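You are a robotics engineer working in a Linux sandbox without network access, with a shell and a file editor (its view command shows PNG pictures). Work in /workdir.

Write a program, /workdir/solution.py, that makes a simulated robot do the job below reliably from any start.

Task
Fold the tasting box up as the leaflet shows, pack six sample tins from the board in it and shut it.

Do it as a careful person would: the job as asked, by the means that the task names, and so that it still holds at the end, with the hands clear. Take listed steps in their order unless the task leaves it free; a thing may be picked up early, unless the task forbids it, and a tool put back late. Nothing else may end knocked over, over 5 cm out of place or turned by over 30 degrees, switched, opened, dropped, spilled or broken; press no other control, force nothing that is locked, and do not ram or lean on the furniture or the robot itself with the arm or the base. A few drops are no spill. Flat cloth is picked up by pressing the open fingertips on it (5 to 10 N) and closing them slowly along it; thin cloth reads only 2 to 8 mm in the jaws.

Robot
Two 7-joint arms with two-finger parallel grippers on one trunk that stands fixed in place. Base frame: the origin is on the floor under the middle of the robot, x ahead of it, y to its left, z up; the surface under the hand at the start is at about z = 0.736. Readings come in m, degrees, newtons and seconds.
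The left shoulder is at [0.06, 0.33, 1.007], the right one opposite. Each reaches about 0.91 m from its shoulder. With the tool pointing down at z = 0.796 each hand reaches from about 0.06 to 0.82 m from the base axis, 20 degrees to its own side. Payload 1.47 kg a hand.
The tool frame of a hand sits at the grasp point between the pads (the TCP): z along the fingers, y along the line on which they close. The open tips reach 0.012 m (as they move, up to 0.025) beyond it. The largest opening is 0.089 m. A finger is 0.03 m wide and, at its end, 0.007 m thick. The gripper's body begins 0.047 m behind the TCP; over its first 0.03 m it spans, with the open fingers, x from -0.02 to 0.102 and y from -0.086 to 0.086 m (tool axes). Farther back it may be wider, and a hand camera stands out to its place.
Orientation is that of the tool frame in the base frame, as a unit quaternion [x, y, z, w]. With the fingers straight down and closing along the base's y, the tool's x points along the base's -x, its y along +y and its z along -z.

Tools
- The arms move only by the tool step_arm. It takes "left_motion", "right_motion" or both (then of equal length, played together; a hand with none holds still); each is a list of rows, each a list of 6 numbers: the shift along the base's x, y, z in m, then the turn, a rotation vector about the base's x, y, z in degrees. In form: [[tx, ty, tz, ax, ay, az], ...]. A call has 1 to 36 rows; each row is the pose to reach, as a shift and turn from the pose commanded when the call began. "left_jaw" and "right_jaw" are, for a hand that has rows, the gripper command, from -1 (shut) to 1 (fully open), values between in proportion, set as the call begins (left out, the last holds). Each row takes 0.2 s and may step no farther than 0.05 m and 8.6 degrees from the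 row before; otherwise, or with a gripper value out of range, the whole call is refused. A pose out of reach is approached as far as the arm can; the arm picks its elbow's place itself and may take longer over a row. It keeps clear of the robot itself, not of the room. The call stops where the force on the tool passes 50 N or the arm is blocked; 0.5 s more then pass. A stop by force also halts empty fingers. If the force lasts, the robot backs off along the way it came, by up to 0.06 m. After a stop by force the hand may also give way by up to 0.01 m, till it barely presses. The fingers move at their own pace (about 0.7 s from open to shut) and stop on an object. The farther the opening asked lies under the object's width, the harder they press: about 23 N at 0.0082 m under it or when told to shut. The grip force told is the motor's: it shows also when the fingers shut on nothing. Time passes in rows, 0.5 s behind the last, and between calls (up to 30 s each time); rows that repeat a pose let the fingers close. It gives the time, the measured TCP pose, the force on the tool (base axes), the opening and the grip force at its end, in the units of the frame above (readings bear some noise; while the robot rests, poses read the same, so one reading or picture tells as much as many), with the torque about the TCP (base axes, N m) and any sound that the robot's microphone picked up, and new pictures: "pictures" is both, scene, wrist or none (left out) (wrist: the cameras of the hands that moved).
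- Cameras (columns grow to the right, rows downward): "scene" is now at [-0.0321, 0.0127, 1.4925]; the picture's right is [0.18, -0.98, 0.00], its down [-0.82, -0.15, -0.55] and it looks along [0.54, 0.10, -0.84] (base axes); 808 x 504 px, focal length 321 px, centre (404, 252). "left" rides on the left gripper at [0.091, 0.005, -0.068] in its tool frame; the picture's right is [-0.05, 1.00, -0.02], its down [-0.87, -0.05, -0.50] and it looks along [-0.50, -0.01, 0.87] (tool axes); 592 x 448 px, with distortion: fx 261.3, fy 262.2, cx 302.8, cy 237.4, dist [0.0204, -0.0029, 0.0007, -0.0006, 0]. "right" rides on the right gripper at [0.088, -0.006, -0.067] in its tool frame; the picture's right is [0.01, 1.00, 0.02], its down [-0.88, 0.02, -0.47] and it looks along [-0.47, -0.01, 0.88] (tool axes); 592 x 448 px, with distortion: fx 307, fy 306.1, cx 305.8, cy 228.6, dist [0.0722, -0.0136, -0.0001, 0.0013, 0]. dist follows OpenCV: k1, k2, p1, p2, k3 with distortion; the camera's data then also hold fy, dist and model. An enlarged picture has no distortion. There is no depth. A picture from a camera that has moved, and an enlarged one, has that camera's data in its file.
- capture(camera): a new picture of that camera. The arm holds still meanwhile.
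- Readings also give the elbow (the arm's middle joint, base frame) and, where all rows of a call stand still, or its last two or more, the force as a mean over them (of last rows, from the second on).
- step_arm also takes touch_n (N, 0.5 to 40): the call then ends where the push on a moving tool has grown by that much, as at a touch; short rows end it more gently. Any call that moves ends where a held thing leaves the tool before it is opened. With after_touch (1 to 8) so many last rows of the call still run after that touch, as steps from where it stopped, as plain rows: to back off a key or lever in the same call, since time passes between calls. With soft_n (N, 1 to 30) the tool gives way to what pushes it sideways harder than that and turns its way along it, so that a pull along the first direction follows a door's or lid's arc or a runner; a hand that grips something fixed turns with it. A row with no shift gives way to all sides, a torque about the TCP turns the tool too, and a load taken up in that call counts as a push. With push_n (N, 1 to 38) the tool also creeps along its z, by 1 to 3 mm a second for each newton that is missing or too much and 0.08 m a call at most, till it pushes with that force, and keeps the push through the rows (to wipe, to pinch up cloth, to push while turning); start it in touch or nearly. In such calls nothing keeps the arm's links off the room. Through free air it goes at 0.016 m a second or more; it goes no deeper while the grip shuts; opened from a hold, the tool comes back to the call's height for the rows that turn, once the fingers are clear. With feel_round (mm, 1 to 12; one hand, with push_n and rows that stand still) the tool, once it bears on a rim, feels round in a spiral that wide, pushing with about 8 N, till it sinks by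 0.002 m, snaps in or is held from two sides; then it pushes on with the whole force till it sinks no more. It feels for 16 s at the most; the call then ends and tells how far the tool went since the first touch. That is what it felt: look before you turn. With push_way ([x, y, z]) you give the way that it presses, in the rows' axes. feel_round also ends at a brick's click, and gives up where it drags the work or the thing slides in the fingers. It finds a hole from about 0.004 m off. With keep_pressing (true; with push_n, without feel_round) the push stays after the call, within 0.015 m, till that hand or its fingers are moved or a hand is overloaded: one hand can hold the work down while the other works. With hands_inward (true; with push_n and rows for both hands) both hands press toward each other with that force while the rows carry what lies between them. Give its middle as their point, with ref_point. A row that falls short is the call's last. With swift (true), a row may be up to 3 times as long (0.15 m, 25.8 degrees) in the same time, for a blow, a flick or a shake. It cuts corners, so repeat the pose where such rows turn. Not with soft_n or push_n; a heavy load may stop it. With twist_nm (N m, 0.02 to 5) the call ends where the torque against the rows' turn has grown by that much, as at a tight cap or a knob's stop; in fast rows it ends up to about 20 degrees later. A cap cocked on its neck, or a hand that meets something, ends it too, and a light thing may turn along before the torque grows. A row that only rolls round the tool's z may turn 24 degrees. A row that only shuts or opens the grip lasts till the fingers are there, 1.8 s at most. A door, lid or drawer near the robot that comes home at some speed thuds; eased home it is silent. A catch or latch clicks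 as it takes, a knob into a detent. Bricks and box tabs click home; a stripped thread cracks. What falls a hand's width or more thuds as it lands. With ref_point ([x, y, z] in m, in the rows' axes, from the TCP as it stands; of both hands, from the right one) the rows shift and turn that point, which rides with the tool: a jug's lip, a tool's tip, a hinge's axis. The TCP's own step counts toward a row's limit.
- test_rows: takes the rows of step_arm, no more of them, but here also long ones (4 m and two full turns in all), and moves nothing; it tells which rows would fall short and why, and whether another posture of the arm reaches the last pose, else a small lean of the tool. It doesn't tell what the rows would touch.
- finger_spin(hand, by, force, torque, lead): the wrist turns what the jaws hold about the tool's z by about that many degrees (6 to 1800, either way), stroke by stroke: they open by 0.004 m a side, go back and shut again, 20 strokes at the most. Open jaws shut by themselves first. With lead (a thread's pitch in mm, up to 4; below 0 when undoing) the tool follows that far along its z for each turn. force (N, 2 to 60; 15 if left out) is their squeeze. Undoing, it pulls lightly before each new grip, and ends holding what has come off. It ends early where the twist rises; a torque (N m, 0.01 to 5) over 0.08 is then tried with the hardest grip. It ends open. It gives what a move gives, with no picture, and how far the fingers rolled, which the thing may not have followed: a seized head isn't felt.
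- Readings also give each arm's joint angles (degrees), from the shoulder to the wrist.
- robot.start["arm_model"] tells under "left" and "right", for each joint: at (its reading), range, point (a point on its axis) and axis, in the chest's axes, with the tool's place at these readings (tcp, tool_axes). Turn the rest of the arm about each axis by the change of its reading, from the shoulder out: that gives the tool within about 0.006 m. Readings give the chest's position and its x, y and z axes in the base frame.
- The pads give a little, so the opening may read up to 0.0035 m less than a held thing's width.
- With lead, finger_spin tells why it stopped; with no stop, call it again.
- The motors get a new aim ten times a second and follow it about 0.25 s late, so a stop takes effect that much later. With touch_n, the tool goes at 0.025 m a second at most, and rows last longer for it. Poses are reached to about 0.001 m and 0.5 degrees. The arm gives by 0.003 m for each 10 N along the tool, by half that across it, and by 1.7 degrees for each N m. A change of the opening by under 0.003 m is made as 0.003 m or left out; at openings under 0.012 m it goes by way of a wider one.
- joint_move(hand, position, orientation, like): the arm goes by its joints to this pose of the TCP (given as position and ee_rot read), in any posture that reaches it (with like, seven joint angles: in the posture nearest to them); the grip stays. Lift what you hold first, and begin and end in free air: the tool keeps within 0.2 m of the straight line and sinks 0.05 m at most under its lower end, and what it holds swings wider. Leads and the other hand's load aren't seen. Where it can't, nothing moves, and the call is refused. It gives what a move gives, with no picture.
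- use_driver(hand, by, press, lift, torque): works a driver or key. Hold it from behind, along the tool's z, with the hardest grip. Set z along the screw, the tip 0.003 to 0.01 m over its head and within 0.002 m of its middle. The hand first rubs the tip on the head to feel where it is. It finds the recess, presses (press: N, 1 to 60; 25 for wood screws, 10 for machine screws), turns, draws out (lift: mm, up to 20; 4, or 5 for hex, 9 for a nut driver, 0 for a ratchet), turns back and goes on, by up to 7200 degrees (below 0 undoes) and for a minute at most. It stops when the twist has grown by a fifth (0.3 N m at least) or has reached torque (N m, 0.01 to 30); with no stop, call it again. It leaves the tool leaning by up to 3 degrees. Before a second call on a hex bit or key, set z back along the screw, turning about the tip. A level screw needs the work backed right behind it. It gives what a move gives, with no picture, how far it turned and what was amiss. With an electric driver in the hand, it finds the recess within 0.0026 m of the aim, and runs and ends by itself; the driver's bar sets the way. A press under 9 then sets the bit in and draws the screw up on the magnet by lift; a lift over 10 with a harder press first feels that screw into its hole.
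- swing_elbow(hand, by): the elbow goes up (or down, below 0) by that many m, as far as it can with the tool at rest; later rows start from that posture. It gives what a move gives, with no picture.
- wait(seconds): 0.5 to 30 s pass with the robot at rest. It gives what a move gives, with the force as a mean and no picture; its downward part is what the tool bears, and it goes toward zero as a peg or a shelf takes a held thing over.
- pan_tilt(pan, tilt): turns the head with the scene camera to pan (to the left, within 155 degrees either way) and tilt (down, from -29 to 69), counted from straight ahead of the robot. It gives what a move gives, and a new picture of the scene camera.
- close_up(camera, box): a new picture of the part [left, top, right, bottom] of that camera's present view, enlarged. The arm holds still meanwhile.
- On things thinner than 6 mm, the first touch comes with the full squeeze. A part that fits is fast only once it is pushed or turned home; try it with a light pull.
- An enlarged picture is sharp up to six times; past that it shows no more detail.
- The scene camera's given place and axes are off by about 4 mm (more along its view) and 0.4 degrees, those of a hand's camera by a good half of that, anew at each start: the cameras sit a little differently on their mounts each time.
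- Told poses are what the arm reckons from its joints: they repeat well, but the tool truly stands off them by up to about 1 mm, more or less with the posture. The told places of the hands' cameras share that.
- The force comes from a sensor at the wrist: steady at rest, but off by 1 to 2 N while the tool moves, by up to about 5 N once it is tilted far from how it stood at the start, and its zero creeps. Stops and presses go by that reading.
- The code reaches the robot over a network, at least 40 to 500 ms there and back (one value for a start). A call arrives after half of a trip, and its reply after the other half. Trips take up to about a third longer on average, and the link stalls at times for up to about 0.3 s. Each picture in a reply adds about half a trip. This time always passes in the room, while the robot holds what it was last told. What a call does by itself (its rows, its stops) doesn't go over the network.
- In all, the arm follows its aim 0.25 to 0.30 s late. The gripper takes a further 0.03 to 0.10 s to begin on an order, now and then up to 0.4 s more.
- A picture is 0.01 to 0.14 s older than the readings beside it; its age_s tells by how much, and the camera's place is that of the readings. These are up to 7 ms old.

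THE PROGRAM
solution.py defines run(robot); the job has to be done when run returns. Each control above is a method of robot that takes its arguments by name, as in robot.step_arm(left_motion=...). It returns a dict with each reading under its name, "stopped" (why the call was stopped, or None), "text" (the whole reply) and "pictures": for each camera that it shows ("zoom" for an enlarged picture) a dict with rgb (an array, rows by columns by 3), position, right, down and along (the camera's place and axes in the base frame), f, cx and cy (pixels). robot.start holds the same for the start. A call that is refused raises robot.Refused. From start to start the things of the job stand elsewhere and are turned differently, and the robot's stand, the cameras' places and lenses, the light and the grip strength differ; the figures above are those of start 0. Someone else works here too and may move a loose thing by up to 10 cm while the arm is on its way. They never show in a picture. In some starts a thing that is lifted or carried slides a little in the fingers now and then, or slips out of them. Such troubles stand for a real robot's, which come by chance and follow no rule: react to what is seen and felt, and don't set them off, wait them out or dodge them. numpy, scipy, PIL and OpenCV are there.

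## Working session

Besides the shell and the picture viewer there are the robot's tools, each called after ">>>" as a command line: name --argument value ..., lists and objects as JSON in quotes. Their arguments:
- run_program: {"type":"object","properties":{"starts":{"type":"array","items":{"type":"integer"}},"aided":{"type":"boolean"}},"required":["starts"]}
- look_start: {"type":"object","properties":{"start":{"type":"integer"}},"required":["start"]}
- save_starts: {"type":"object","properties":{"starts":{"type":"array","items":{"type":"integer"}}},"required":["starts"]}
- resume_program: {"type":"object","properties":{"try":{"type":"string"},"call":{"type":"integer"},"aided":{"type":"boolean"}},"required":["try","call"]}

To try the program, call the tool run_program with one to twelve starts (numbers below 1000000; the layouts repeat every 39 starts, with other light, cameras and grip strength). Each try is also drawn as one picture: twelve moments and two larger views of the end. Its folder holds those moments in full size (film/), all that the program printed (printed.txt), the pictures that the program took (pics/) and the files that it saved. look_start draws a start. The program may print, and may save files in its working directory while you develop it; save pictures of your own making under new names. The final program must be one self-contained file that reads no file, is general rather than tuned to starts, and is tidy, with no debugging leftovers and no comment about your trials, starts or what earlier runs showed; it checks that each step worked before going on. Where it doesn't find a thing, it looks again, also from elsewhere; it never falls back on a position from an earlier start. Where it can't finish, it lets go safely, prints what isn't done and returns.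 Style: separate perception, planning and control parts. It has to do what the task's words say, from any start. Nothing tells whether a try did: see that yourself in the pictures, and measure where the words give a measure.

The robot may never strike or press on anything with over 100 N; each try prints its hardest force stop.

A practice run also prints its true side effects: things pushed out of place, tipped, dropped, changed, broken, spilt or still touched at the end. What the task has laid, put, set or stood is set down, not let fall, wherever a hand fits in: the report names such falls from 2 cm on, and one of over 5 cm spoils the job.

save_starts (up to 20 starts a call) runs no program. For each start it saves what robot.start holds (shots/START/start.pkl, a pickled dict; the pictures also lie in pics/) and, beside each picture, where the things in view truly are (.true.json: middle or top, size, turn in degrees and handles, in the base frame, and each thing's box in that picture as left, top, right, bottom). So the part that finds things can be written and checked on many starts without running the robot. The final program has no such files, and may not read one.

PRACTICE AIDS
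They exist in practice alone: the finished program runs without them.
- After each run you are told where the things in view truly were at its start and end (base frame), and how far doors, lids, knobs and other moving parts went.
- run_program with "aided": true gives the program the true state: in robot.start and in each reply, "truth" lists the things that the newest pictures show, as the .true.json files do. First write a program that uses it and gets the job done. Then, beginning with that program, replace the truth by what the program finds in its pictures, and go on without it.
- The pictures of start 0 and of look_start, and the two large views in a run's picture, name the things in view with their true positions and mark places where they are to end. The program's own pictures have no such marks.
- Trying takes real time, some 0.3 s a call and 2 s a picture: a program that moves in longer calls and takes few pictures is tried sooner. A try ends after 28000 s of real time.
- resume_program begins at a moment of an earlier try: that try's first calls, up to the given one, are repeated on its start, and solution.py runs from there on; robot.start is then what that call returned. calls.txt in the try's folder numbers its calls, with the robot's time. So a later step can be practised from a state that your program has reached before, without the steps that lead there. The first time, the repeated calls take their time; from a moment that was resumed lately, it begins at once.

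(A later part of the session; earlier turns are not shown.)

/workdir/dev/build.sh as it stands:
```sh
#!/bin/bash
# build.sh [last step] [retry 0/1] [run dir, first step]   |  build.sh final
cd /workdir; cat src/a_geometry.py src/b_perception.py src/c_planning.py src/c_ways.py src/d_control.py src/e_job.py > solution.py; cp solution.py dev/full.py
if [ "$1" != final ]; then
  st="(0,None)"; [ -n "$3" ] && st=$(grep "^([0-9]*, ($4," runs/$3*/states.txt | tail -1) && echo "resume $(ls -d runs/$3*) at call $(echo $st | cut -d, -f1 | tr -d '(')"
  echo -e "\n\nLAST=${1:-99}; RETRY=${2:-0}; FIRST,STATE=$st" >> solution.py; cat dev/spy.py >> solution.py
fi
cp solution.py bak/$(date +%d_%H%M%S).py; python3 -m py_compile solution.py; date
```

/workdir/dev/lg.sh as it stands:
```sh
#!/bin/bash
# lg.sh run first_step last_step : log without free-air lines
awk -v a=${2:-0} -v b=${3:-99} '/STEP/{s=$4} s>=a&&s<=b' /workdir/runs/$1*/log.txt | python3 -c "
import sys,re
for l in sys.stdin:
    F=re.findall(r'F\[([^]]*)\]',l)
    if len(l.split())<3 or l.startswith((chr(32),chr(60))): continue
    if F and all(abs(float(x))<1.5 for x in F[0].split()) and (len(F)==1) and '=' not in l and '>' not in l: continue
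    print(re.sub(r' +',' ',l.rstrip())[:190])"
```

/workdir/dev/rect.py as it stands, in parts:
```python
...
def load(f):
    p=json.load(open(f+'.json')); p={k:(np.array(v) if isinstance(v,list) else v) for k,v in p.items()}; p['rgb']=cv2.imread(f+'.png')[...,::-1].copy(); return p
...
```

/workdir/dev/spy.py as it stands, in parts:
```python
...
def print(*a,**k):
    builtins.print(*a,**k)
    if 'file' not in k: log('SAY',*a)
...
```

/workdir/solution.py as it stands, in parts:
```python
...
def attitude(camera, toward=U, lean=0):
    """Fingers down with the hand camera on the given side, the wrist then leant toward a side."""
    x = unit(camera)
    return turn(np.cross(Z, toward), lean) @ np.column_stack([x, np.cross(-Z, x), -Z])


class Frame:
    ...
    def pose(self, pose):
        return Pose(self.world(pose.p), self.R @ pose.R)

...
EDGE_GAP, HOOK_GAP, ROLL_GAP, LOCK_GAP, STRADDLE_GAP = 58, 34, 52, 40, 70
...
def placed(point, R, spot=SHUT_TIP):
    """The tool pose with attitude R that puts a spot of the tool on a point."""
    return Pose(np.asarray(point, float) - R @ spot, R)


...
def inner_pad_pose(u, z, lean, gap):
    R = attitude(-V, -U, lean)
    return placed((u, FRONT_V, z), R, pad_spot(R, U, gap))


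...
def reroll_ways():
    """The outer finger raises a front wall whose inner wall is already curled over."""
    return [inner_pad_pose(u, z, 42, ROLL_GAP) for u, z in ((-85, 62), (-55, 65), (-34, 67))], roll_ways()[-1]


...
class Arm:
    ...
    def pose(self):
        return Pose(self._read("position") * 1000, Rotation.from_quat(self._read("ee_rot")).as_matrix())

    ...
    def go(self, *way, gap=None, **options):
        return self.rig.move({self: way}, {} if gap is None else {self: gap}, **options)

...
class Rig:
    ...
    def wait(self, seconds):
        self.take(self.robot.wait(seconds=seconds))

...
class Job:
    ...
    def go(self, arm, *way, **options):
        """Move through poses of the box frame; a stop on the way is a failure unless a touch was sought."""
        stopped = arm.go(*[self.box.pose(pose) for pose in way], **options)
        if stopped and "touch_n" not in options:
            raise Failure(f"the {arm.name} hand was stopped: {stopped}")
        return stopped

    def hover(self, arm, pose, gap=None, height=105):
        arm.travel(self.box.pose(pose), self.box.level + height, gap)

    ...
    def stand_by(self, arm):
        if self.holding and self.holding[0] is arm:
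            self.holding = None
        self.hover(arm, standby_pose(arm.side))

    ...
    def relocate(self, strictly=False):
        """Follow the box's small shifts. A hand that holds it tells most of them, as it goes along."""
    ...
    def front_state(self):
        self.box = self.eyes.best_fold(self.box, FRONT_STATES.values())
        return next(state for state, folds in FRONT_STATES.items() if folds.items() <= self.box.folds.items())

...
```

```bash
cd /workdir && dev/lg.sh 059_start3 6 9 | head -130
```

```text
114 208s STEP 6 fold_front_ear 1
119 215s fit [493.2 133.4 71.6] q0.99 err[0.2 -0.6 -1.0 -0.4]
120 217s L[39.4 0.5 6.6] F[-0.3 1.1 2.8] g0
121 219s L[39.7 0.0 5.3] F[-1.9 0.5 29.7] g0
122 219s fit [493.8 133.2 71.6] q0.98 err[0.8 -0.8 -1.0 -0.4]
124 221s fit [494.0 132.9 71.6] q1.00 err[1.0 -1.1 -1.0 -0.4]
126 229s R[-101.7 55.9 13.1] F[-0.9 0.0 0.6] g0 Lfe=59 Ls=90
127 234s R[-91.0 47.0 68.6] F[-0.1 -0.3 0.3] g0 Lfe=83 Ls=84
128 234s fit [494.0 133.1 71.5] q1.00 err[-0.0 -0.9 -1.0 -0.5]
129 238s R[-34.2 110.5 33.6] F[-0.0 0.3 0.3] g0 Ls=92
129 238s STEP 7 fold_front_ear -1
132 242s fit [494.0 133.2 71.5] q1.00 err[0.0 -0.8 -1.0 -0.5]
134 250s R[-103.0 -56.6 13.9] F[-1.1 -0.3 0.1] g0 Rfe=56
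135 254s R[-93.2 -47.5 69.2] F[-0.1 -0.4 0.6] g0 Rfe=82 Rs=82
136 254s fit [494.2 133.2 71.4] q1.00 err[0.2 -0.8 -1.0 -0.6]
137 258s R[-35.6 -111.4 33.8] F[-0.0 0.1 0.2] g0 Rs=91
137 258s STEP 8 fold_front_wall
140 261s fit [494.3 133.3 71.4] q1.00 err[0.3 -0.7 -1.0 0.4]
142 265s R[-144.1 -0.3 2.9] F[-1.8 0.0 3.9] g59
143 267s R[-138.7 -0.1 5.0] F[-9.8 -1.0 0.1] g60
144 270s R[-129.7 0.1 28.9] F[-14.0 0.5 4.5] g61 top=16 in=17
145 272s R[-128.9 0.2 56.9] F[0.3 -0.4 0.3] g58 top=6 in=14
146 272s fit [494.8 134.3 71.4] q1.00 err[-0.2 -0.7 -1.0 0.4]
147 279s R[-33.7 10.2 84.0] F[-1.5 -0.7 2.6] g34 fw=82 top=18 in=30 Lfe=89 Ls=88
148 281s R[-135.7 10.6 72.1] F[-0.3 0.2 0.1] g34 fw=39 top=8 in=16 Rs=87
150 283s R[-259.8 -19.6 128.9] F[0.4 0.3 0.5] g34 Lfe=83
151 283s angle {'front wall': 41, 'rim': 6, 'inner wall': 15}
151 283s STEP 9 lock_front_wall
152 283s angle {'front wall': 41, 'rim': 6, 'inner wall': 15}
153 283s fit [495.1 134.5 71.4] q1.00 err[0.1 -1.5 -1.0 0.4]
155 290s L[39.7 0.5 5.4] F[-0.7 1.5 34.1] g0 R[-67.9 10.0 65.2] F[-1.6 0.4 0.9] g52 fw=90 top=14 in=24 Lfe=90 Rfe=91
156 291s R[-53.5 10.1 49.2] F[-2.6 0.6 3.6] g53 top=32 in=38 Lfe=91 Rfe=92
157 294s R[-55.7 10.1 35.3] F[0.3 -0.2 4.2] g53 top=66 Lfe=93 Rfe=94
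158 296s R[-50.4 11.3 6.3] F[1.8 0.6 1.9] g40 top=97 in=41 Lfe=92 Rfe=92
159 298s R[-65.4 10.9 5.1] F[2.0 0.4 -2.4] g9 top=70 in=110 Lfe=90 Rfe=90
160 301s R[-69.5 10.9 5.7] F[-0.1 -0.0 0.8] g20 fw=90 top=70 in=109
162 303s R[-61.9 10.0 66.5] F[-0.3 -0.1 0.3] g0 fw=51 top=50 in=63 Lfe=88 Rfe=88
163 303s fit [495.4 134.5 71.4] q0.75 err[0.4 -1.5 -1.0 0.4]
164 305s R[-61.5 10.1 56.1] F[-0.4 0.1 0.9] g0 top=52 in=65
165 308s R[-60.0 10.0 51.4] F[-5.4 3.0 14.8] g0 top=54 in=68 Lfe=97 Rfe=97
166 309s R[-62.3 10.0 65.4] F[-0.9 -0.4 -0.6] g0 top=50 in=63 Lfe=87 Rfe=87
168 310s fit [495.4 134.4 71.5] q0.75 err[0.4 -1.6 -1.0 0.5]
169 311s R[-61.6 10.8 56.5] F[-0.0 0.1 0.8] g0 top=52 in=65
170 315s R[-57.6 10.0 51.0] F[-5.8 4.2 22.4] g0 fw=55 top=51 in=71 Lfe=112 Rfe=112
171 316s R[-61.4 10.5 65.7] F[-0.2 0.2 0.4] g0 fw=51 top=50 in=63 Lfe=88 Rfe=88
172 318s R[-62.6 46.2 65.9] F[-0.7 -0.1 0.0] g0 Ls=90
173 318s fit [495.4 134.4 71.5] q0.84 err[0.4 -1.6 -1.0 0.5]
174 320s R[-61.9 48.0 55.4] F[-0.1 0.1 0.3] g0 top=52 in=65
175 324s R[-58.3 47.5 51.3] F[-5.4 3.7 20.7] g0 fw=54 top=52 in=71 Lfe=109
176 325s R[-61.3 48.1 65.3] F[-0.3 -0.1 0.6] g0 fw=51 top=50 in=63 Lfe=88
177 326s R[-62.7 -48.0 65.5] F[-0.8 -0.1 0.1] g0 Rs=90
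178 326s fit [495.5 134.5 71.4] q0.64 err[0.5 -1.5 -1.0 0.4]
179 328s R[-61.6 -46.3 56.4] F[-0.7 0.2 0.6] g0 top=52 in=65
180 331s R[-59.5 -46.5 51.2] F[-6.2 5.4 19.8] g0 fw=52 in=71 Rfe=100
181 332s R[-61.6 -46.0 81.1] F[-0.6 0.1 0.0] g0 fw=51 top=50 in=63 Rfe=87
183 334s angle {'front wall': 51, 'rim': 52, 'inner wall': 66}
183 334s SAY the tabs did not click into their slots; trying again
190 343s fit [490.0 135.5 71.6] q1.00 err[-0.0 -1.5 -1.0 -0.4]
193 349s fit [489.9 135.5 71.6] q1.00 err[-0.1 -1.5 -1.0 -0.4]
194 351s L[39.7 -0.4 6.8] F[-0.4 0.5 2.4] g0
195 353s L[39.7 -0.5 5.3] F[-1.6 2.4 31.4] g0
196 353s fit [490.1 135.6 71.6] q1.00 err[0.1 -1.4 -1.0 -0.4]
197 353s angle {'front wall': 51, 'rim': 52, 'inner wall': 66}
198 353s fit [490.2 135.7 71.6] q1.00 err[0.2 -1.3 -1.0 -0.4]
200 359s R[-54.6 9.6 49.9] F[-3.2 0.1 1.8] g52 fw=80 Lfe=89 Rfe=89
201 361s R[-57.8 9.6 32.3] F[-1.4 0.4 0.6] g52 fw=64 Lfe=88 Rfe=88
202 364s R[-52.7 9.2 6.5] F[-2.2 -1.7 1.6] g40 fw=85 top=52 in=86 Lfe=89 Rfe=89
203 366s L[35.7 0.1 5.7] F[-6.4 2.9 35.1] g0 R[-58.5 11.5 4.1] F[15.5 -4.3 -4.1] g36 top=22 in=118
204 367s L[32.4 0.8 5.8] F[-9.6 3.2 33.7] g0 R[-62.0 12.1 4.7] F[17.1 -3.7 -4.9] g35 fw=86 top=19 in=121
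205 369s R[-62.4 11.9 4.2] F[5.3 0.4 -0.2] g34 fw=87 top=15 in=126
206 371s R[-69.6 10.2 6.3] F[1.3 0.5 -0.6] g19 > stopped in row 5 (right hand): the held thing left the tool; the commanded pose is now the measured one fw=90 top=54 in=115
207 372s R[-69.7 10.1 6.2] F[0.5 -0.3 1.1] g19 top=57 in=112
208 373s L[35.2 0.1 5.8] F[-6.9 1.7 33.7] g0 R[-70.3 9.9 5.2] F[-9.1 2.2 5.2] g9 fw=90 top=64 in=116
209 375s R[-70.0 10.2 5.8] F[0.7 0.9 -0.1] g20 fw=90 in=108
210 376s R[-70.6 10.0 64.7] F[-0.6 0.1 0.5] g20 fw=52 top=44 in=74 Lfe=88 Rfe=88
212 378s fit [488.7 131.7 71.5] q0.85 err[0.7 -1.3 -1.0 0.5]
214 382s R[-60.7 9.8 51.3] F[-5.2 3.0 15.9] g0 top=45 in=78 Lfe=96 Rfe=95
215 383s R[-62.2 9.7 65.6] F[-0.8 0.2 0.3] g0 top=44 in=74 Lfe=88 Rfe=88
217 384s fit [488.6 131.6 71.5] q0.84 err[0.6 -1.4 -1.0 -0.5]
219 390s R[-58.4 10.8 51.0] F[-6.2 6.3 25.1] g0 fw=55 in=79 Lfe=113 Rfe=112
220 390s R[-61.9 10.4 65.8] F[-0.3 0.1 -0.4] g0 fw=52 in=74 Lfe=88 Rfe=88
222 392s fit [488.7 131.6 71.5] q0.98 err[0.7 -1.4 -1.0 -0.5]
224 397s R[-59.4 45.4 50.8] F[-5.5 4.1 21.2] g0 fw=54 top=45 in=78 Lfe=108
225 398s R[-62.8 46.1 66.5] F[-0.4 0.3 0.6] g0 fw=52 top=44 in=74 Lfe=88
227 399s fit [488.7 131.7 71.5] q0.71 err[0.7 -1.3 -1.0 -0.5]
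229 404s R[-59.5 -47.6 50.9] F[-4.9 4.7 20.9] g0 fw=53 in=79 Rfe=102
230 405s R[-62.0 -46.8 80.9] F[-0.3 0.4 0.4] g0 fw=52 in=74 Rfe=88
232 408s angle {'front wall': 51, 'rim': 52, 'inner wall': 66}
232 408s SAY the tabs did not click into their slots; trying again
238 422s JOINT MOVE right [-7.9, 6.6, 2.6, 96.2, -0.3, 77.3, -5.2]
240 422s fit [485.6 134.8 71.8] q1.00 err[0.6 -1.2 -1.0 -0.2]
243 429s fit [485.6 134.9 71.8] q0.99 err[0.6 -1.1 -1.0 -0.2]
245 434s L[41.1 -0.6 5.5] F[-1.5 3.4 31.0] g0
246 434s fit [486.0 134.9 71.7] q1.00 err[-0.0 -1.1 -1.0 -0.3]
247 434s angle {'front wall': 51, 'rim': 52, 'inner wall': 66}
248 434s fit [486.1 134.9 71.7] q1.00 err[0.1 -1.1 -1.0 -0.3]
250 440s R[-54.6 8.8 49.5] F[-1.9 0.3 -0.1] g53 fw=80 Lfe=89 Rfe=89
251 442s R[-57.8 9.6 32.7] F[-0.6 1.0 0.2] g52 fw=65 Lfe=88 Rfe=88
252 444s R[-52.5 9.3 6.2] F[-1.9 0.7 1.5] g40 > stopped in row 7 (right hand): the held thing left the tool; the commanded pose is now the measured one fw=86 in=92 Lfe=89 Rfe=89
253 445s R[-52.4 9.2 6.0] F[-2.0 -1.1 1.6] g40
254 448s R[-65.1 10.1 5.5] F[0.6 0.8 -1.3] g9 fw=90 top=62 in=117
255 450s R[-68.6 9.5 8.4] F[1.2 -0.0 0.8] g20 top=68 in=110
256 452s R[-69.5 10.4 64.6] F[-0.4 0.3 0.3] g20 fw=52 top=43 in=74 Lfe=87 Rfe=87
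258 453s fit [486.7 134.9 71.7] q0.75 err[0.7 -1.1 -1.0 -0.3]
260 458s R[-60.2 10.9 51.3] F[-4.4 3.4 14.5] g0 fw=53 top=45 in=77 Lfe=96 Rfe=96
261 459s R[-62.4 10.3 65.3] F[-0.6 0.3 0.3] g0 fw=52 top=44 in=74 Lfe=88 Rfe=88
263 460s fit [486.8 134.9 71.7] q0.75 err[0.8 -1.1 -1.0 -0.3]
265 465s R[-58.6 9.7 50.9] F[-6.3 4.7 22.6] g0 fw=56 in=78 Lfe=111 Rfe=111
266 467s R[-62.8 9.3 67.3] F[-0.4 0.5 0.3] g0 fw=52 in=74 Lfe=88 Rfe=88
268 468s fit [486.8 135.0 71.7] q0.85 err[0.8 -1.0 -1.0 -0.3]
270 473s R[-58.5 47.1 50.7] F[-5.7 3.9 21.1] g0 fw=55 top=44 in=78 Lfe=113
271 474s R[-62.9 47.5 65.4] F[-0.7 0.7 0.2] g0 fw=52 top=44 in=74 Lfe=88
273 476s fit [486.9 135.0 71.7] q0.64 err[0.9 -1.0 -1.0 -0.3]
275 482s R[-60.3 -47.9 50.9] F[-6.5 5.5 21.0] g0 fw=54 top=45 in=78 Rfe=107
276 483s R[-64.1 -48.0 80.3] F[-0.8 0.4 -0.2] g0 fw=52 top=44 in=74 Rfe=88
278 485s angle {'front wall': 51, 'rim': 52, 'inner wall': 66}
278 485s SAY the tabs did not click into their slots; trying again
285 495s fit [482.7 135.9 71.9] q1.00 err[-0.3 -1.1 -1.0 -0.1]
288 501s fit [482.7 135.9 71.9] q1.00 err[-0.3 -1.1 -1.0 -0.1]
290 506s L[39.1 -1.1 5.4] F[-2.5 1.9 30.5] g0
291 506s fit [482.9 135.9 71.9] q1.00 err[-0.1 -1.1 -1.0 -0.1]
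292 506s angle {'front wall': 51, 'rim': 52, 'inner wall': 66}
293 506s fit [483.0 136.0 71.9] q1.00 err[-0.0 -1.0 -1.0 -0.1]
295 512s R[-53.9 10.1 49.5] F[-2.8 -1.0 1.3] g52 fw=82 Lfe=89 Rfe=89
296 514s R[-57.9 10.3 32.9] F[-0.9 0.3 0.3] g52 fw=64 Lfe=88 Rfe=88
297 516s R[-52.0 10.3 5.9] F[-1.5 -0.1 1.1] g40 > stopped in row 7 (right hand): the held thing left the tool; the commanded pose is now the measured one fw=86 in=91 Lfe=89 Rfe=89
298 517s R[-52.0 10.3 5.8] F[-2.0 0.9 0.1] g40
299 519s R[-65.0 9.7 5.1] F[0.6 -0.3 0.2] g9 fw=90 top=63 in=117
300 521s R[-69.7 10.1 6.3] F[1.4 1.6 0.1] g20 top=65 in=113
301 522s R[-70.4 9.8 65.1] F[-0.2 0.6 0.7] g20 fw=52 top=42 in=74 Lfe=88 Rfe=87
```

```bash
cd /workdir && for r in 058_start1 058_start4 058_start7 058_start20 059_start2 059_start26 059_start37 059_start11; do echo == $r; awk '/STEP/{s=$4} s==9' runs/$r/log.txt | grep -v "fit\|angle" | sed 's/  */ /g; s/L\[[^R]*R/R/' | grep "top=\|in=\|click" | cut -c1-150 | tail -6; done; python3 - <<'E'
import json,glob
t=json.load(open(glob.glob('/workdir/shots/3/pics/*scene.true.json')[0]))
for x in (t if isinstance(t,list) else t.get('things',t)):
    if 'wall' in x['name']: print(x)
E
```

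```text
== 058_start1
155 312s R[-51.0 10.6 6.6] F[2.6 -0.3 0.9] g40 fw=90 top=97 in=44
156 314s R[-64.5 10.4 3.7] F[4.3 -0.3 -0.7] g9 Rfe=90 top=70 in=110 Lfe=90
157 316s R[-69.4 9.7 5.7] F[2.5 -0.8 -0.5] g20 fw=90 top=75 in=104
158 317s R[-69.6 10.0 65.4] F[0.6 -0.2 -0.5] g20 in=104
161 320s R[-62.2 9.9 54.8] F[0.4 -0.3 -0.4] g0 top=76
162 324s R[-60.7 9.8 51.5] F[-5.3 3.2 13.8] g0 > heard: click, click fw=91 top=82 in=97
== 058_start4
155 280s R[-52.5 9.7 49.9] F[-1.2 1.0 2.6] g53 Lfe=93 top=51 in=13 Rfe=93
156 282s R[-55.4 9.4 34.2] F[0.5 0.4 2.6] g53 Lfe=92 fw=88 top=90 Rfe=92
157 285s R[-49.7 9.4 8.8] F[0.1 -0.4 2.7] g41 Lfe=90 top=96 in=42 Rfe=90
158 287s R[-64.7 10.0 4.7] F[1.4 -0.3 -2.9] g9 fw=90 top=71 in=109
159 290s R[-69.8 10.2 7.1] F[2.1 0.3 1.0] g21 top=78 in=101
164 297s R[-60.2 9.8 51.4] F[-1.6 4.7 11.5] g0 > heard: click, click top=81 in=98
== 058_start7
137 232s R[-57.3 9.6 34.8] F[1.1 -1.0 2.5] g52 Lfe=90 fw=86 top=89 Rfe=90
138 234s R[-51.4 9.8 7.0] F[2.0 -0.5 1.0] g40 fw=88 top=97 in=41
139 236s R[-65.9 10.3 5.1] F[-1.8 0.7 0.0] g9 fw=90 top=71 in=109
140 237s R[-69.6 9.8 6.8] F[0.2 -0.1 -0.1] g20 top=76 in=103
144 241s R[-62.3 9.6 56.5] F[0.1 0.0 0.6] g0 top=77
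145 244s R[-60.2 9.7 51.3] F[-2.7 3.0 11.1] g0 > heard: click, click top=81 in=98
== 058_start20
175 298s R[-52.0 10.0 5.7] F[1.5 -0.3 1.7] g40 Lfe=90 fw=88 top=96 in=43 Rfe=90
176 300s R[-65.5 10.0 4.6] F[-1.6 2.3 0.8] g9 fw=90 top=71 in=109
177 302s R[-69.7 9.8 6.3] F[-0.4 -0.0 0.7] g20 top=76 in=103
178 303s R[-70.4 10.1 65.1] F[-0.4 -0.1 0.5] g20 top=76
179 304s R[-61.5 9.2 65.5] F[-0.5 -0.1 0.7] g0 in=102
182 309s R[-60.4 10.5 51.2] F[-5.2 2.9 12.8] g0 > heard: click, click top=81 in=98
== 059_start2
159 330s R[-56.1 9.5 35.3] F[1.6 0.2 4.1] g53 top=59 in=48 fw=89
160 333s R[-51.1 9.8 7.1] F[1.2 0.4 1.8] g40 top=93 in=45 fw=88
161 335s R[-66.1 9.8 5.7] F[-1.3 -0.7 0.5] g9 top=71 in=109 fw=90
162 337s R[-70.0 9.6 6.5] F[0.0 0.0 0.3] g20 top=74 in=104
164 340s R[-61.9 9.6 67.5] F[0.0 0.1 0.5] g0 top=75 in=104
167 345s R[-60.3 10.5 50.9] F[-4.7 1.2 12.3] g0 > heard: click, click top=81 in=98
== 059_start26
238 395s R[-54.7 9.3 36.2] F[0.7 0.3 5.2] g53 fw=90 top=74 in=28
239 397s R[-49.6 10.0 6.1] F[2.5 -0.2 1.6] g40 Lfe=91 fw=90 top=98 in=42
240 399s R[-64.1 9.8 3.9] F[2.3 -1.7 0.1] g9 Lfe=90 top=70 in=110
241 401s R[-69.4 8.8 6.8] F[1.8 -1.3 0.9] g20 fw=90 top=77 in=102
242 402s R[-70.3 9.1 65.5] F[0.4 -0.4 0.3] g20 in=102
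246 408s R[-60.5 10.0 51.6] F[-3.5 5.5 13.3] g0 > heard: click, click fw=91 top=81 in=98
== 059_start37
175 322s R[-57.8 10.1 33.5] F[0.4 -0.2 3.2] g53 fw=87 top=75 in=36
176 324s R[-51.0 10.3 6.7] F[2.5 -0.0 1.4] g40 fw=89 top=97 in=43 Rfe=91 Lfe=90
177 327s R[-64.7 10.5 5.1] F[1.7 1.9 -0.1] g9 top=71 in=109 Rfe=90 Lfe=90
178 329s R[-69.8 9.9 6.7] F[1.7 -1.1 0.6] g20 top=76 in=103
179 330s R[-71.2 10.7 64.5] F[0.1 -0.5 -0.1] g20 top=75
183 336s R[-60.4 9.9 51.6] F[-5.6 4.0 14.7] g0 > heard: click, click fw=91 top=84 in=95
== 059_start11
170 270s R[-55.7 9.5 33.8] F[0.0 0.3 2.6] g53 Lfe=92 fw=88 top=92 Rfe=92
171 272s R[-49.8 10.5 6.8] F[2.4 0.5 1.4] g40 Lfe=90 top=97 Rfe=90 in=43
172 273s R[-63.9 10.4 3.9] F[2.9 -1.9 -0.3] g9 fw=90 top=70 in=110
173 275s R[-69.5 9.7 6.5] F[2.3 -0.8 0.8] g21 top=78 in=102
174 276s R[-70.4 10.8 63.6] F[0.3 0.7 -1.2] g20 top=77
178 281s R[-60.9 9.2 51.5] F[-2.1 6.2 13.9] g0 > heard: click, click top=81 in=98
{'name': 'tasting box front wall', 'centre': [0.391, 0.056, 0.736], 'moves': 'turns', 'axis': [-0.47, 0.88, 0.0], 'pivot': [0.412, 0.067, 0.736], 'now': -0.0, 'shut_open': [90.0, 0.0], 'box': [333, 268, 403, 314]}
{'name': 'tasting box wall top', 'centre': [0.367, 0.043, 0.736], 'moves': 'turns', 'axis': [-0.47, 0.88, 0.0], 'pivot': [0.37, 0.044, 0.736], 'now': -0.0, 'shut_open': [90.0, 0.0], 'box': [342, 282, 402, 315]}
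{'name': 'tasting box inner wall', 'centre': [0.343, 0.03, 0.736], 'handles': [[0.329, 0.023, 0.736]], 'moves': 'turns', 'axis': [-0.47, 0.88, 0.0], 'pivot': [0.364, 0.041, 0.736], 'now': -0.0, 'shut_open': [90.0, 0.0], 'box': [343, 284, 411, 331]}
```

```bash
cd /workdir
dev/build.sh 10 0 059_start3 9 && cat >> solution.py <<'E'
def tweak(job):
    s=job; arm=s.right; s.anchor=s.left.pose.p
    s.go(arm, *[inner_pad_pose(-59, 8, 0, 12)] * 3, step=4, gap=0)
    for z in (4,0,-3,-6):
        s.go(arm, inner_pad_pose(-59, z, 0, 12), step=2)
    s.go(arm, inner_pad_pose(-59, 5, 0, 12), step=4)
    s.go(arm, *[inner_pad_pose(-60, 6, 0, 20)] * 5, gap=20)
    s.hover(arm, placed((-62, 10, 56), attitude(-V)), 0, 90)
    raise SystemExit
E
```

```text
resume runs/059_start3
runs/059_start31
runs/059_start37 at call runs/059_start37/states.txt:169
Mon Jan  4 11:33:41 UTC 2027  File "solution.py", line 1544
    LAST=10; RETRY=0; FIRST,STATE=runs/059_start37/states.txt:(169, (9, [467.58, 144.24, 736.36], 79.23, {'front wall': 41.0, 'rim': 6.0, 'inner wall': 15.0, 'left side': 102.5, 'left front ear': 88.0, 'left back ear': 88.0, 'right side': 91.6, 'right front ear': 88.0, 'right back ear': 82.6}, ['front wall', 'inner wall', 'left back ear', 'left front ear', 'left side', 'right back ear', 'right front ear', 'right side', 'rim'], [[-2.818, 0.409, -0.686, 0.12, -0.341, 0.13], [2.509, -2.584, -0.556, 0.137, 0.012, 0.152], [0.304, -0.117, 0.002, 0.021, -0.053, 0.005]], ('left', 45, 0)))
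                                          ^
SyntaxError: invalid decimal literal
```

>>> resume_program --try "059_start3" --call 158 --aided true

```text
start 3: the program crashed; ended at 296 s after 0 calls; force stops 0; side effects: taster is still touched; taster inner is still touched; picture: runs/060_start3/film.png
truly, at the start (base frame, m): tasting box middle [0.473, 0.099, 0.736], turned -62.0 degrees; sample tin middle [0.435, -0.302, 0.755], turned 166.0 degrees; tasting box inside top [0.475, 0.1, 0.738], turned -62.0 degrees; sample tin middle [0.544, -0.258, 0.755], turned 176.0 degrees; sample tin middle [0.45, -0.206, 0.755], turned -122.0 degrees; sample tin middle [0.497, -0.195, 0.755], turned 42.0 degrees; sample tin middle [0.567, -0.199, 0.755], turned -144.0 degrees; sample tin middle [0.62, -0.25, 0.755], turned 50.0 degrees; tasting box front wall middle [0.391, 0.056, 0.736], turned to -0.0 degrees (shut 90.0, open 0.0); tasting box wall top middle [0.367, 0.043, 0.736], turned to -0.0 degrees (shut 90.0, open 0.0); tasting box inner wall middle [0.343, 0.03, 0.736], turned to -0.0 degrees (shut 90.0, open 0.0); tasting box left front ear middle [0.338, 0.152, 0.736], turned to -0.0 degrees (shut 90.0, open 0.0); tasting box right front ear middle [0.441, -0.043, 0.736], turned to -0.0 degrees (shut 90.0, open 0.0); tasting box left side middle [0.422, 0.197, 0.736], turned to 0.0 degrees (shut 90.0, open 0.0); tasting box right side middle [0.525, 0.002, 0.736], turned to 0.0 degrees (shut 90.0, open 0.0); burr spring middle [0.507, -0.537, 0.74], turned -41.0 degrees
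truly, at the end (base frame, m): tasting box middle [0.495, 0.136, 0.736], turned -19.0 degrees; sample tin middle [0.435, -0.302, 0.755], turned 166.0 degrees; tasting box inside top [0.495, 0.137, 0.738], turned -19.0 degrees; sample tin middle [0.544, -0.258, 0.755], turned 176.0 degrees; sample tin middle [0.45, -0.206, 0.755], turned -122.0 degrees; sample tin middle [0.497, -0.195, 0.755], turned 42.0 degrees; sample tin middle [0.567, -0.199, 0.755], turned -144.0 degrees; sample tin middle [0.62, -0.25, 0.755], turned 50.0 degrees; tasting box inner wall middle [0.48, 0.092, 0.766], turned to 41.1 degrees (shut 90.0, open 0.0); tasting box front wall middle [0.473, 0.07, 0.76], turned to 90.2 degrees (shut 90.0, open 0.0); tasting box wall top middle [0.474, 0.074, 0.784], turned to 97.0 degrees (shut 90.0, open 0.0); tasting box back wall middle [0.524, 0.224, 0.736], turned to 0.0 degrees (shut 90.0, open 0.0); tasting box left front ear middle [0.42, 0.092, 0.76], turned to 91.5 degrees (shut 90.0, open 0.0); tasting box left back ear middle [0.46, 0.219, 0.76], turned to 84.6 degrees (shut 90.0, open 0.0); tasting box right back ear middle [0.573, 0.182, 0.76], turned to 83.9 degrees (shut 90.0, open 0.0); tasting box right front ear middle [0.528, 0.056, 0.76], turned to 91.5 degrees (shut 90.0, open 0.0)
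truly, parts that move: tasting box front wall turns from 90 (shut) to 0 (open) degrees: -0 at the start, -0 to 90.6 on the way, 90.2 at the end; tasting box wall top turns from 90 (shut) to 0 (open) degrees: -0 at the start, -0.1 to 97 on the way, 97 at the end; tasting box inner wall turns from 90 (shut) to 0 (open) degrees: -0 at the start, -0 to 41.1 on the way, 41.1 at the end; tasting box left front ear turns from 90 (shut) to 0 (open) degrees: -0 at the start, -76.5 to 92.7 on the way, 91.5 at the end; tasting box right front ear turns from 90 (shut) to 0 (open) degrees: -0 at the start, -75.2 to 93.7 on the way, 91.5 at the end; tasting box left side turns from 90 (shut) to 0 (open) degrees: 0 at the start, 0 to 160.4 on the way, 87.7 at the end; tasting box right side turns from 90 (shut) to 0 (open) degrees: 0 at the start, 0 to 159.8 on the way, 86.7 at the end; tasting box left lid wing turns from 90 (shut) to 0 (open) degrees: 0 at the start, 0 to 0 on the way, 0 at the end
Traceback (most recent call last):
  File "solution.py", line 1544
    LAST=10; RETRY=0; FIRST,STATE=runs/059_start37/states.txt:(169, (9, [467.58, 144.24, 736.36], 79.23, {'front wall': 41.0, 'rim': 6.0, 'inner wall': 15.0, 'left side': 102.5, 'left front ear': 88.0, 'left back ear': 88.0, 'right side': 91.6, 'right front ear': 88.0, 'right back ear': 82.6}, ['front wall', 'inner wall', 'left back ear', 'left front ear', 'left side', 'right back ear', 'right front ear', 'right side', 'rim'], [[-2.818, 0.409, -0.686, 0.12, -0.341, 0.13], [2.509, -2.584, -0.556, 0.137, 0.012, 0.152], [0.304, -0.117, 0.002, 0.021, -0.053, 0.005]], ('left', 45, 0)))
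                                          ^
SyntaxError: invalid decimal literal
```

```bash
cd /workdir && sed -i 's#runs/\$3\*/states#runs/$3/states#; s#ls -d runs/\$3\*#ls -d runs/$3#; s#python3 -m py_compile solution.py#python3 -m py_compile solution.py || echo SYNTAX ERROR#' dev/build.sh && sed -i 's#runs/\$1\*/log#runs/$1/log#' dev/lg.sh && dev/build.sh 10 0 059_start3 9 && cat >> solution.py <<'E'
def tweak(job):
    s=job; arm=s.right; s.anchor=s.left.pose.p
    s.go(arm, *[inner_pad_pose(-59, 8, 0, 12)] * 3, step=4, gap=0)
    for z in (4,0,-3,-6):
        s.go(arm, inner_pad_pose(-59, z, 0, 12), step=2)
    s.go(arm, inner_pad_pose(-59, 5, 0, 12), step=4)
    s.go(arm, *[inner_pad_pose(-60, 6, 0, 20)] * 5, gap=20)
    s.hover(arm, placed((-62, 10, 56), attitude(-V)), 0, 90)
    raise SystemExit
E
```

```text
resume runs/059_start3 at call 151
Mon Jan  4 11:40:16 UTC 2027
```

>>> resume_program --try "059_start3" --call 158 --aided true

```text
start 3: the program ran to its end; ended at 308 s after 10 calls; force stops 0; side effects: taster is still touched; picture: runs/061_start3/film.png
truly, at the start (base frame, m): tasting box middle [0.473, 0.099, 0.736], turned -62.0 degrees; sample tin middle [0.435, -0.302, 0.755], turned 166.0 degrees; tasting box inside top [0.475, 0.1, 0.738], turned -62.0 degrees; sample tin middle [0.544, -0.258, 0.755], turned 176.0 degrees; sample tin middle [0.45, -0.206, 0.755], turned -122.0 degrees; sample tin middle [0.497, -0.195, 0.755], turned 42.0 degrees; sample tin middle [0.567, -0.199, 0.755], turned -144.0 degrees; sample tin middle [0.62, -0.25, 0.755], turned 50.0 degrees; tasting box front wall middle [0.391, 0.056, 0.736], turned to -0.0 degrees (shut 90.0, open 0.0); tasting box wall top middle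 [0.367, 0.043, 0.736], turned to -0.0 degrees (shut 90.0, open 0.0); tasting box inner wall middle [0.343, 0.03, 0.736], turned to -0.0 degrees (shut 90.0, open 0.0); tasting box left front ear middle [0.338, 0.152, 0.736], turned to -0.0 degrees (shut 90.0, open 0.0); tasting box right front ear middle [0.441, -0.043, 0.736], turned to -0.0 degrees (shut 90.0, open 0.0); tasting box left side middle [0.422, 0.197, 0.736], turned to 0.0 degrees (shut 90.0, open 0.0); tasting box right side middle [0.525, 0.002, 0.736], turned to 0.0 degrees (shut 90.0, open 0.0); burr spring middle [0.507, -0.537, 0.74], turned -41.0 degrees
truly, at the end (base frame, m): tasting box middle [0.495, 0.135, 0.736], turned -18.0 degrees; sample tin middle [0.435, -0.302, 0.755], turned 166.0 degrees; tasting box inside top [0.495, 0.137, 0.738], turned -18.0 degrees; sample tin middle [0.544, -0.258, 0.755], turned 176.0 degrees; sample tin middle [0.45, -0.206, 0.755], turned -122.0 degrees; sample tin middle [0.497, -0.195, 0.755], turned 42.0 degrees; sample tin middle [0.567, -0.199, 0.755], turned -144.0 degrees; tasting box inner wall middle [0.471, 0.065, 0.786], turned to 64.0 degrees (shut 90.0, open 0.0); tasting box back wall middle [0.524, 0.224, 0.736], turned to 0.3 degrees (shut 90.0, open 0.0); tasting box wall top middle [0.464, 0.042, 0.777], turned to 50.2 degrees (shut 90.0, open 0.0); tasting box left back ear middle [0.46, 0.219, 0.76], turned to 84.5 degrees (shut 90.0, open 0.0); tasting box right back ear middle [0.573, 0.182, 0.76], turned to 83.8 degrees (shut 90.0, open 0.0); tasting box front wall middle [0.468, 0.055, 0.755], turned to 51.6 degrees (shut 90.0, open 0.0); tasting box left front ear middle [0.419, 0.09, 0.76], turned to 87.6 degrees (shut 90.0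, open 0.0); tasting box right front ear middle [0.528, 0.054, 0.76], turned to 87.6 degrees (shut 90.0, open 0.0); tasting box left side middle [0.413, 0.163, 0.76], turned to 90.3 degrees (shut 90.0, open 0.0)
truly, parts that move: tasting box front wall turns from 90 (shut) to 0 (open) degrees: -0 at the start, -0 to 90.2 on the way, 51.6 at the end; tasting box wall top turns from 90 (shut) to 0 (open) degrees: -0 at the start, -0 to 97 on the way, 50.2 at the end; tasting box inner wall turns from 90 (shut) to 0 (open) degrees: -0 at the start, -0 to 110.1 on the way, 64 at the end; tasting box left front ear turns from 90 (shut) to 0 (open) degrees: -0 at the start, -0 to 91.7 on the way, 87.6 at the end; tasting box right front ear turns from 90 (shut) to 0 (open) degrees: -0 at the start, -0 to 91.6 on the way, 87.6 at the end; tasting box left side turns from 90 (shut) to 0 (open) degrees: 0 at the start, 0 to 90.3 on the way, 90.3 at the end; tasting box right side turns from 90 (shut) to 0 (open) degrees: 0 at the start, 0 to 90.3 on the way, 90.3 at the end; tasting box back wall turns from 90 (shut) to 0 (open) degrees: 0 at the start, 0 to 0.3 on the way, 0.3 at the end
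```

```bash
cd /workdir && cat runs/061_start3/log.txt | cut -c1-200
```

```text
153 298s   R[-65.2 10.7 4.1] F[4.8 0.2 -5.6] g9   in=110 fw=90 top=70 Lfe=90 Lbe=85 Rbe=84 Rfe=90 Ls=90 Rs=90
154 299s   R[-65.4 10.7 4.0] F[1.0 2.3 1.8] g9  
155 300s   R[-65.4 10.7 4.0] F[-2.8 4.8 9.4] g9  
156 302s   R[-65.2 10.7 4.0] F[-5.4 6.3 14.9] g9  
157 303s   R[-65.2 10.7 4.0] F[-8.3 7.8 20.8] g9  
158 304s   R[-65.3 10.5 3.9] F[1.9 2.4 0.6] g9   in=109 top=71
159 306s   R[-71.1 8.9 5.8] F[2.5 -0.6 -1.3] g21   in=107 top=74
160 307s   R[-72.1 9.6 64.3] F[-0.3 -0.0 0.7] g20   in=64 fw=52 top=50 Lfe=88 Rfe=88
161 308s   R[-61.9 9.4 66.3] F[-0.4 -0.1 0.1] g0  
```

```bash
cd /workdir && dev/build.sh 10 0 059_start3 9 && cat >> solution.py <<'E'
def tweak(job):
    s=job; arm=s.right; s.anchor=s.left.pose.p
    s.rig.wait(5)
    s.go(arm, *[inner_pad_pose(-59, 6, 0, 12)] * 3, step=4, gap=0)
    s.go(arm, *[inner_pad_pose(-60, 9, 0, 20)] * 2, gap=20)
    s.go(arm, inner_pad_pose(-59, 5, 0, 20), step=1)
    s.go(arm, inner_pad_pose(-55, 5, 0, 20), step=1)
    s.hover(arm, placed((-62, 10, 56), attitude(-V)), 0, 90)
    raise SystemExit
E
```

```text
resume runs/059_start3 at call 151
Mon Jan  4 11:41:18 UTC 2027
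```

>>> resume_program --try "059_start3" --call 158 --aided true

```text
start 3: the program ran to its end; ended at 310 s after 8 calls; force stops 0; side effects: taster is still touched; picture: runs/062_start3/film.png
truly, at the start (base frame, m): tasting box middle [0.473, 0.099, 0.736], turned -62.0 degrees; sample tin middle [0.435, -0.302, 0.755], turned 166.0 degrees; tasting box inside top [0.475, 0.1, 0.738], turned -62.0 degrees; sample tin middle [0.544, -0.258, 0.755], turned 176.0 degrees; sample tin middle [0.45, -0.206, 0.755], turned -122.0 degrees; sample tin middle [0.497, -0.195, 0.755], turned 42.0 degrees; sample tin middle [0.567, -0.199, 0.755], turned -144.0 degrees; sample tin middle [0.62, -0.25, 0.755], turned 50.0 degrees; tasting box front wall middle [0.391, 0.056, 0.736], turned to -0.0 degrees (shut 90.0, open 0.0); tasting box wall top middle [0.367, 0.043, 0.736], turned to -0.0 degrees (shut 90.0, open 0.0); tasting box inner wall middle [0.343, 0.03, 0.736], turned to -0.0 degrees (shut 90.0, open 0.0); tasting box left front ear middle [0.338, 0.152, 0.736], turned to -0.0 degrees (shut 90.0, open 0.0); tasting box right front ear middle [0.441, -0.043, 0.736], turned to -0.0 degrees (shut 90.0, open 0.0); tasting box left side middle [0.422, 0.197, 0.736], turned to 0.0 degrees (shut 90.0, open 0.0); tasting box right side middle [0.525, 0.002, 0.736], turned to 0.0 degrees (shut 90.0, open 0.0); burr spring middle [0.507, -0.537, 0.74], turned -41.0 degrees
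truly, at the end (base frame, m): tasting box middle [0.495, 0.135, 0.736], turned -19.0 degrees; sample tin middle [0.435, -0.302, 0.755], turned 166.0 degrees; tasting box inside top [0.495, 0.137, 0.738], turned -19.0 degrees; sample tin middle [0.544, -0.258, 0.755], turned 176.0 degrees; sample tin middle [0.45, -0.206, 0.755], turned -122.0 degrees; sample tin middle [0.497, -0.195, 0.755], turned 42.0 degrees; sample tin middle [0.567, -0.199, 0.755], turned -144.0 degrees; tasting box wall top middle [0.474, 0.073, 0.785], turned to 80.3 degrees (shut 90.0, open 0.0); tasting box back wall middle [0.524, 0.224, 0.736], turned to 0.0 degrees (shut 90.0, open 0.0); tasting box left back ear middle [0.46, 0.219, 0.76], turned to 84.6 degrees (shut 90.0, open 0.0); tasting box right back ear middle [0.573, 0.182, 0.76], turned to 83.9 degrees (shut 90.0, open 0.0); tasting box inner wall middle [0.475, 0.076, 0.762], turned to 98.7 degrees (shut 90.0, open 0.0); tasting box front wall middle [0.473, 0.07, 0.76], turned to 89.5 degrees (shut 90.0, open 0.0); tasting box left front ear middle [0.42, 0.091, 0.76], turned to 89.6 degrees (shut 90.0, open 0.0); tasting box right front ear middle [0.528, 0.055, 0.76], turned to 89.6 degrees (shut 90.0, open 0.0); tasting box left side middle [0.413, 0.163, 0.76], turned to 90.3 degrees (shut 90.0, open 0.0)
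truly, parts that move: tasting box front wall turns from 90 (shut) to 0 (open) degrees: -0 at the start, -0 to 90.2 on the way, 89.5 at the end; tasting box wall top turns from 90 (shut) to 0 (open) degrees: -0 at the start, -0 to 97.2 on the way, 80.3 at the end; tasting box inner wall turns from 90 (shut) to 0 (open) degrees: -0 at the start, -0 to 109.8 on the way, 98.7 at the end; tasting box left front ear turns from 90 (shut) to 0 (open) degrees: -0 at the start, -0 to 91.7 on the way, 89.6 at the end; tasting box right front ear turns from 90 (shut) to 0 (open) degrees: -0 at the start, -0 to 91.6 on the way, 89.6 at the end; tasting box left side turns from 90 (shut) to 0 (open) degrees: 0 at the start, 0 to 90.3 on the way, 90.3 at the end; tasting box right side turns from 90 (shut) to 0 (open) degrees: 0 at the start, 0 to 90.3 on the way, 90.3 at the end; tasting box back wall turns from 90 (shut) to 0 (open) degrees: 0 at the start, 0 to 0 on the way, 0 at the end
```

```bash
cd /workdir && cat runs/062_start3/log.txt | cut -c1-200
```

```text
153 302s   L[39.8 0.6 5.4] F[-0.7 1.2 33.7] g0 R[-50.7 10.8 6.3] F[2.0 0.7 1.9] g40   in=41 fw=89 top=97 Lfe=90 Lbe=85 Rbe=84 Rfe=90 Ls=90 Rs=90
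154 304s   R[-65.5 10.5 4.0] F[3.8 1.6 0.2] g9   in=110 fw=90 top=70
155 305s   R[-71.0 8.8 8.4] F[2.5 -1.2 -0.6] g21   in=101 top=79
156 307s   R[-70.4 9.9 4.9] F[1.0 -0.3 1.3] g20 > heard: click, click  in=99 top=80
157 308s   R[-66.3 9.6 4.2] F[-0.5 -0.1 0.2] g20  
158 309s   R[-67.6 9.5 64.0] F[-0.5 0.3 0.2] g20  
159 310s   R[-61.2 10.1 66.3] F[-0.3 -0.0 0.7] g0  
```

```bash
cd /workdir && dev/build.sh 10 0 059_start3 9 && cat >> solution.py <<'E'
def tweak(job):
    s=job; arm=s.right; s.anchor=s.left.pose.p
    s.go(arm, *[inner_pad_pose(-59, 6, 0, 12)] * 3, step=4, gap=0)
    s.go(arm, *[inner_pad_pose(-61, 6, 0, 20)] * 2, gap=20)
    s.stand_by(arm); s.front_state(); s.relocate()
    ways=reroll_ways()
    s.hover(arm, ways[0][0], ROLL_GAP, 135)
    s.go(arm, *ways[0], step=15)
    for p in [(-30,60,36,52),(-30,50,28,50),(-30,40,18,47),(-31,30,9,43),(-32,22,3,40),(-32,14,0,40),(-32,6,0,40)]:
        s.go(arm, inner_pad_pose(*p), step=6, gap=p[3])
    s.rig.wait(5)
    s.go(arm, *[inner_pad_pose(-59, 6, 0, 12)] * 3, step=4, gap=0)
    s.go(arm, *[inner_pad_pose(-60, 13, 0, 20)] * 2, gap=20)
    s.go(arm, inner_pad_pose(-66, 13, 0, 20), inner_pad_pose(-66, 4, 0, 20), step=2)
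    s.go(arm, inner_pad_pose(-55, 5, 0, 20), step=2)
    s.hover(arm, placed((-62, 10, 56), attitude(-V)), 0, 90)
    raise SystemExit
E
```

```text
resume runs/059_start3 at call 151
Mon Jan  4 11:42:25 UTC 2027
```

>>> resume_program --try "059_start3" --call 158 --aided true

```text
start 3: the program ran to its end; ended at 331 s after 23 calls; force stops 1, the hardest at 50 N; side effects: taster back is still touched; picture: runs/063_start3/film.png
truly, at the start (base frame, m): tasting box middle [0.473, 0.099, 0.736], turned -62.0 degrees; sample tin middle [0.435, -0.302, 0.755], turned 166.0 degrees; tasting box inside top [0.475, 0.1, 0.738], turned -62.0 degrees; sample tin middle [0.544, -0.258, 0.755], turned 176.0 degrees; sample tin middle [0.45, -0.206, 0.755], turned -122.0 degrees; sample tin middle [0.497, -0.195, 0.755], turned 42.0 degrees; sample tin middle [0.567, -0.199, 0.755], turned -144.0 degrees; sample tin middle [0.62, -0.25, 0.755], turned 50.0 degrees; tasting box front wall middle [0.391, 0.056, 0.736], turned to -0.0 degrees (shut 90.0, open 0.0); tasting box wall top middle [0.367, 0.043, 0.736], turned to -0.0 degrees (shut 90.0, open 0.0); tasting box inner wall middle [0.343, 0.03, 0.736], turned to -0.0 degrees (shut 90.0, open 0.0); tasting box left front ear middle [0.338, 0.152, 0.736], turned to -0.0 degrees (shut 90.0, open 0.0); tasting box right front ear middle [0.441, -0.043, 0.736], turned to -0.0 degrees (shut 90.0, open 0.0); tasting box left side middle [0.422, 0.197, 0.736], turned to 0.0 degrees (shut 90.0, open 0.0); tasting box right side middle [0.525, 0.002, 0.736], turned to 0.0 degrees (shut 90.0, open 0.0); burr spring middle [0.507, -0.537, 0.74], turned -41.0 degrees
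truly, at the end (base frame, m): tasting box middle [0.484, 0.073, 0.736], turned -17.0 degrees; tasting box inside top [0.484, 0.075, 0.738], turned -17.0 degrees; sample tin middle [0.544, -0.258, 0.755], turned 176.0 degrees; sample tin middle [0.45, -0.206, 0.755], turned -122.0 degrees; sample tin middle [0.497, -0.195, 0.755], turned 42.0 degrees; tasting box back wall middle [0.512, 0.163, 0.736], turned to -0.0 degrees (shut 90.0, open 0.0); tasting box lid middle [0.538, 0.247, 0.736], turned to 0.0 degrees (shut 90.0, open 0.0); tasting box left back ear middle [0.448, 0.157, 0.76], turned to 83.9 degrees (shut 90.0, open 0.0); tasting box wall top middle [0.464, 0.01, 0.784], turned to 87.7 degrees (shut 90.0, open 0.0); tasting box right back ear middle [0.561, 0.122, 0.76], turned to 83.2 degrees (shut 90.0, open 0.0); tasting box inner wall middle [0.465, 0.014, 0.761], turned to 91.4 degrees (shut 90.0, open 0.0); tasting box left side middle [0.401, 0.099, 0.76], turned to 90.3 degrees (shut 90.0, open 0.0); tasting box front wall middle [0.463, 0.007, 0.76], turned to 89.4 degrees (shut 90.0, open 0.0); tasting box left front ear middle [0.41, 0.028, 0.76], turned to 89.6 degrees (shut 90.0, open 0.0); tasting box left lid wing middle [0.443, 0.279, 0.736], turned to 0.1 degrees (shut 90.0, open 0.0); tasting box right front ear middle [0.519, -0.006, 0.76], turned to 89.6 degrees (shut 90.0, open 0.0)
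truly, parts that move: tasting box front wall turns from 90 (shut) to 0 (open) degrees: -0 at the start, -0 to 90.2 on the way, 89.4 at the end; tasting box wall top turns from 90 (shut) to 0 (open) degrees: -0 at the start, -0 to 97 on the way, 87.7 at the end; tasting box inner wall turns from 90 (shut) to 0 (open) degrees: -0 at the start, -0 to 110 on the way, 91.4 at the end; tasting box left front ear turns from 90 (shut) to 0 (open) degrees: -0 at the start, -0 to 91.7 on the way, 89.6 at the end; tasting box right front ear turns from 90 (shut) to 0 (open) degrees: -0 at the start, -0 to 91.6 on the way, 89.6 at the end; tasting box left side turns from 90 (shut) to 0 (open) degrees: 0 at the start, 0 to 90.3 on the way, 90.3 at the end; tasting box right side turns from 90 (shut) to 0 (open) degrees: 0 at the start, 0 to 90.3 on the way, 90.3 at the end; tasting box back wall turns from 90 (shut) to 0 (open) degrees: 0 at the start, -0.4 to 0 on the way, -0 at the end
```

```bash
cd /workdir && cat runs/063_start3/log.txt | cut -c1-200
```

```text
153 298s   R[-65.2 10.8 4.0] F[3.2 1.4 0.4] g9   in=110 fw=90 top=70 Lfe=90 Lbe=85 Rbe=84 Rfe=90 Ls=90 Rs=90
154 299s   R[-71.3 8.6 5.3] F[3.8 -0.5 -1.7] g21   in=105 top=75
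155 300s   R[-69.5 7.3 25.0] F[0.8 -0.4 2.6] g20 > stopped in row 2 (left hand): the force on the tool passed its limit at 50 N (the readings are from after the stop); the commanded pose is now the me
156 302s   R[-262.9 -17.5 124.5] F[-0.9 0.2 0.0] g20  
157 302s   angle {'front wall': 41, 'rim': 6, 'inner wall': 15} 
158 302s   fit [500.3 132.9 71.6] q0.26 err[23.3 69.9 -1.0 -0.4] 
159 304s   R[-103.3 9.5 118.4] F[-0.3 0.1 0.4] g52  
160 307s   R[-53.1 10.4 49.8] F[-0.1 -0.4 0.4] g52 > heard: click, click  in=91 top=88 Rbe=83
161 308s   R[-51.3 10.2 44.8] F[-0.5 -0.2 0.7] g52  
162 309s   R[-52.4 10.4 38.4] F[-0.5 -0.3 0.5] g49  
163 310s   R[-52.2 10.6 32.5] F[-0.1 -0.1 0.6] g46  
164 312s   R[-52.4 10.0 27.0] F[-0.3 -0.2 0.3] g43  
165 313s   R[-51.6 10.6 21.8] F[-0.3 0.2 0.1] g40  
166 314s   R[-52.1 10.0 14.4] F[-0.3 -0.2 0.4] g40  
167 315s   R[-51.5 10.6 6.4] F[-0.3 -0.0 0.6] g40  
168 321s   L[41.6 0.2 6.7] F[1.2 -0.1 4.1] g0 R[-51.7 10.7 6.4] F[-0.2 0.0 0.6] g40  
169 323s   R[-64.9 10.9 7.1] F[-0.6 0.4 0.4] g0  
170 324s   R[-69.6 10.6 13.1] F[-0.3 0.1 0.6] g20  
171 326s   R[-75.4 10.6 4.2] F[-0.7 0.2 0.2] g20  
172 328s   R[-65.3 10.5 5.3] F[-0.3 0.1 0.4] g20  
173 330s   R[-65.6 11.0 65.3] F[-0.4 0.1 0.3] g20  
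174 331s   R[-60.8 9.6 65.6] F[-0.3 0.8 0.6] g0  
```

```bash
cd /workdir && python3 - <<'E'
s=open('solution.py').read()
s=s.replace("""    s.go(arm, *[inner_pad_pose(-61, 6, 0, 20)] * 2, gap=20)
    s.stand_by(arm)""","""    s.rig.wait(6); s.go(arm, *[inner_pad_pose(-60, 6, 0, 20)] * 5, gap=20)
    s.go(arm, inner_pad_pose(-60, 12, 0, 20))
    s.go(arm, inner_pad_pose(-55, 12, 0, 40), gap=40)
    s.stand_by(arm)""")
open('solution.py','w').write(s)
E
```

```text
(no output)
```

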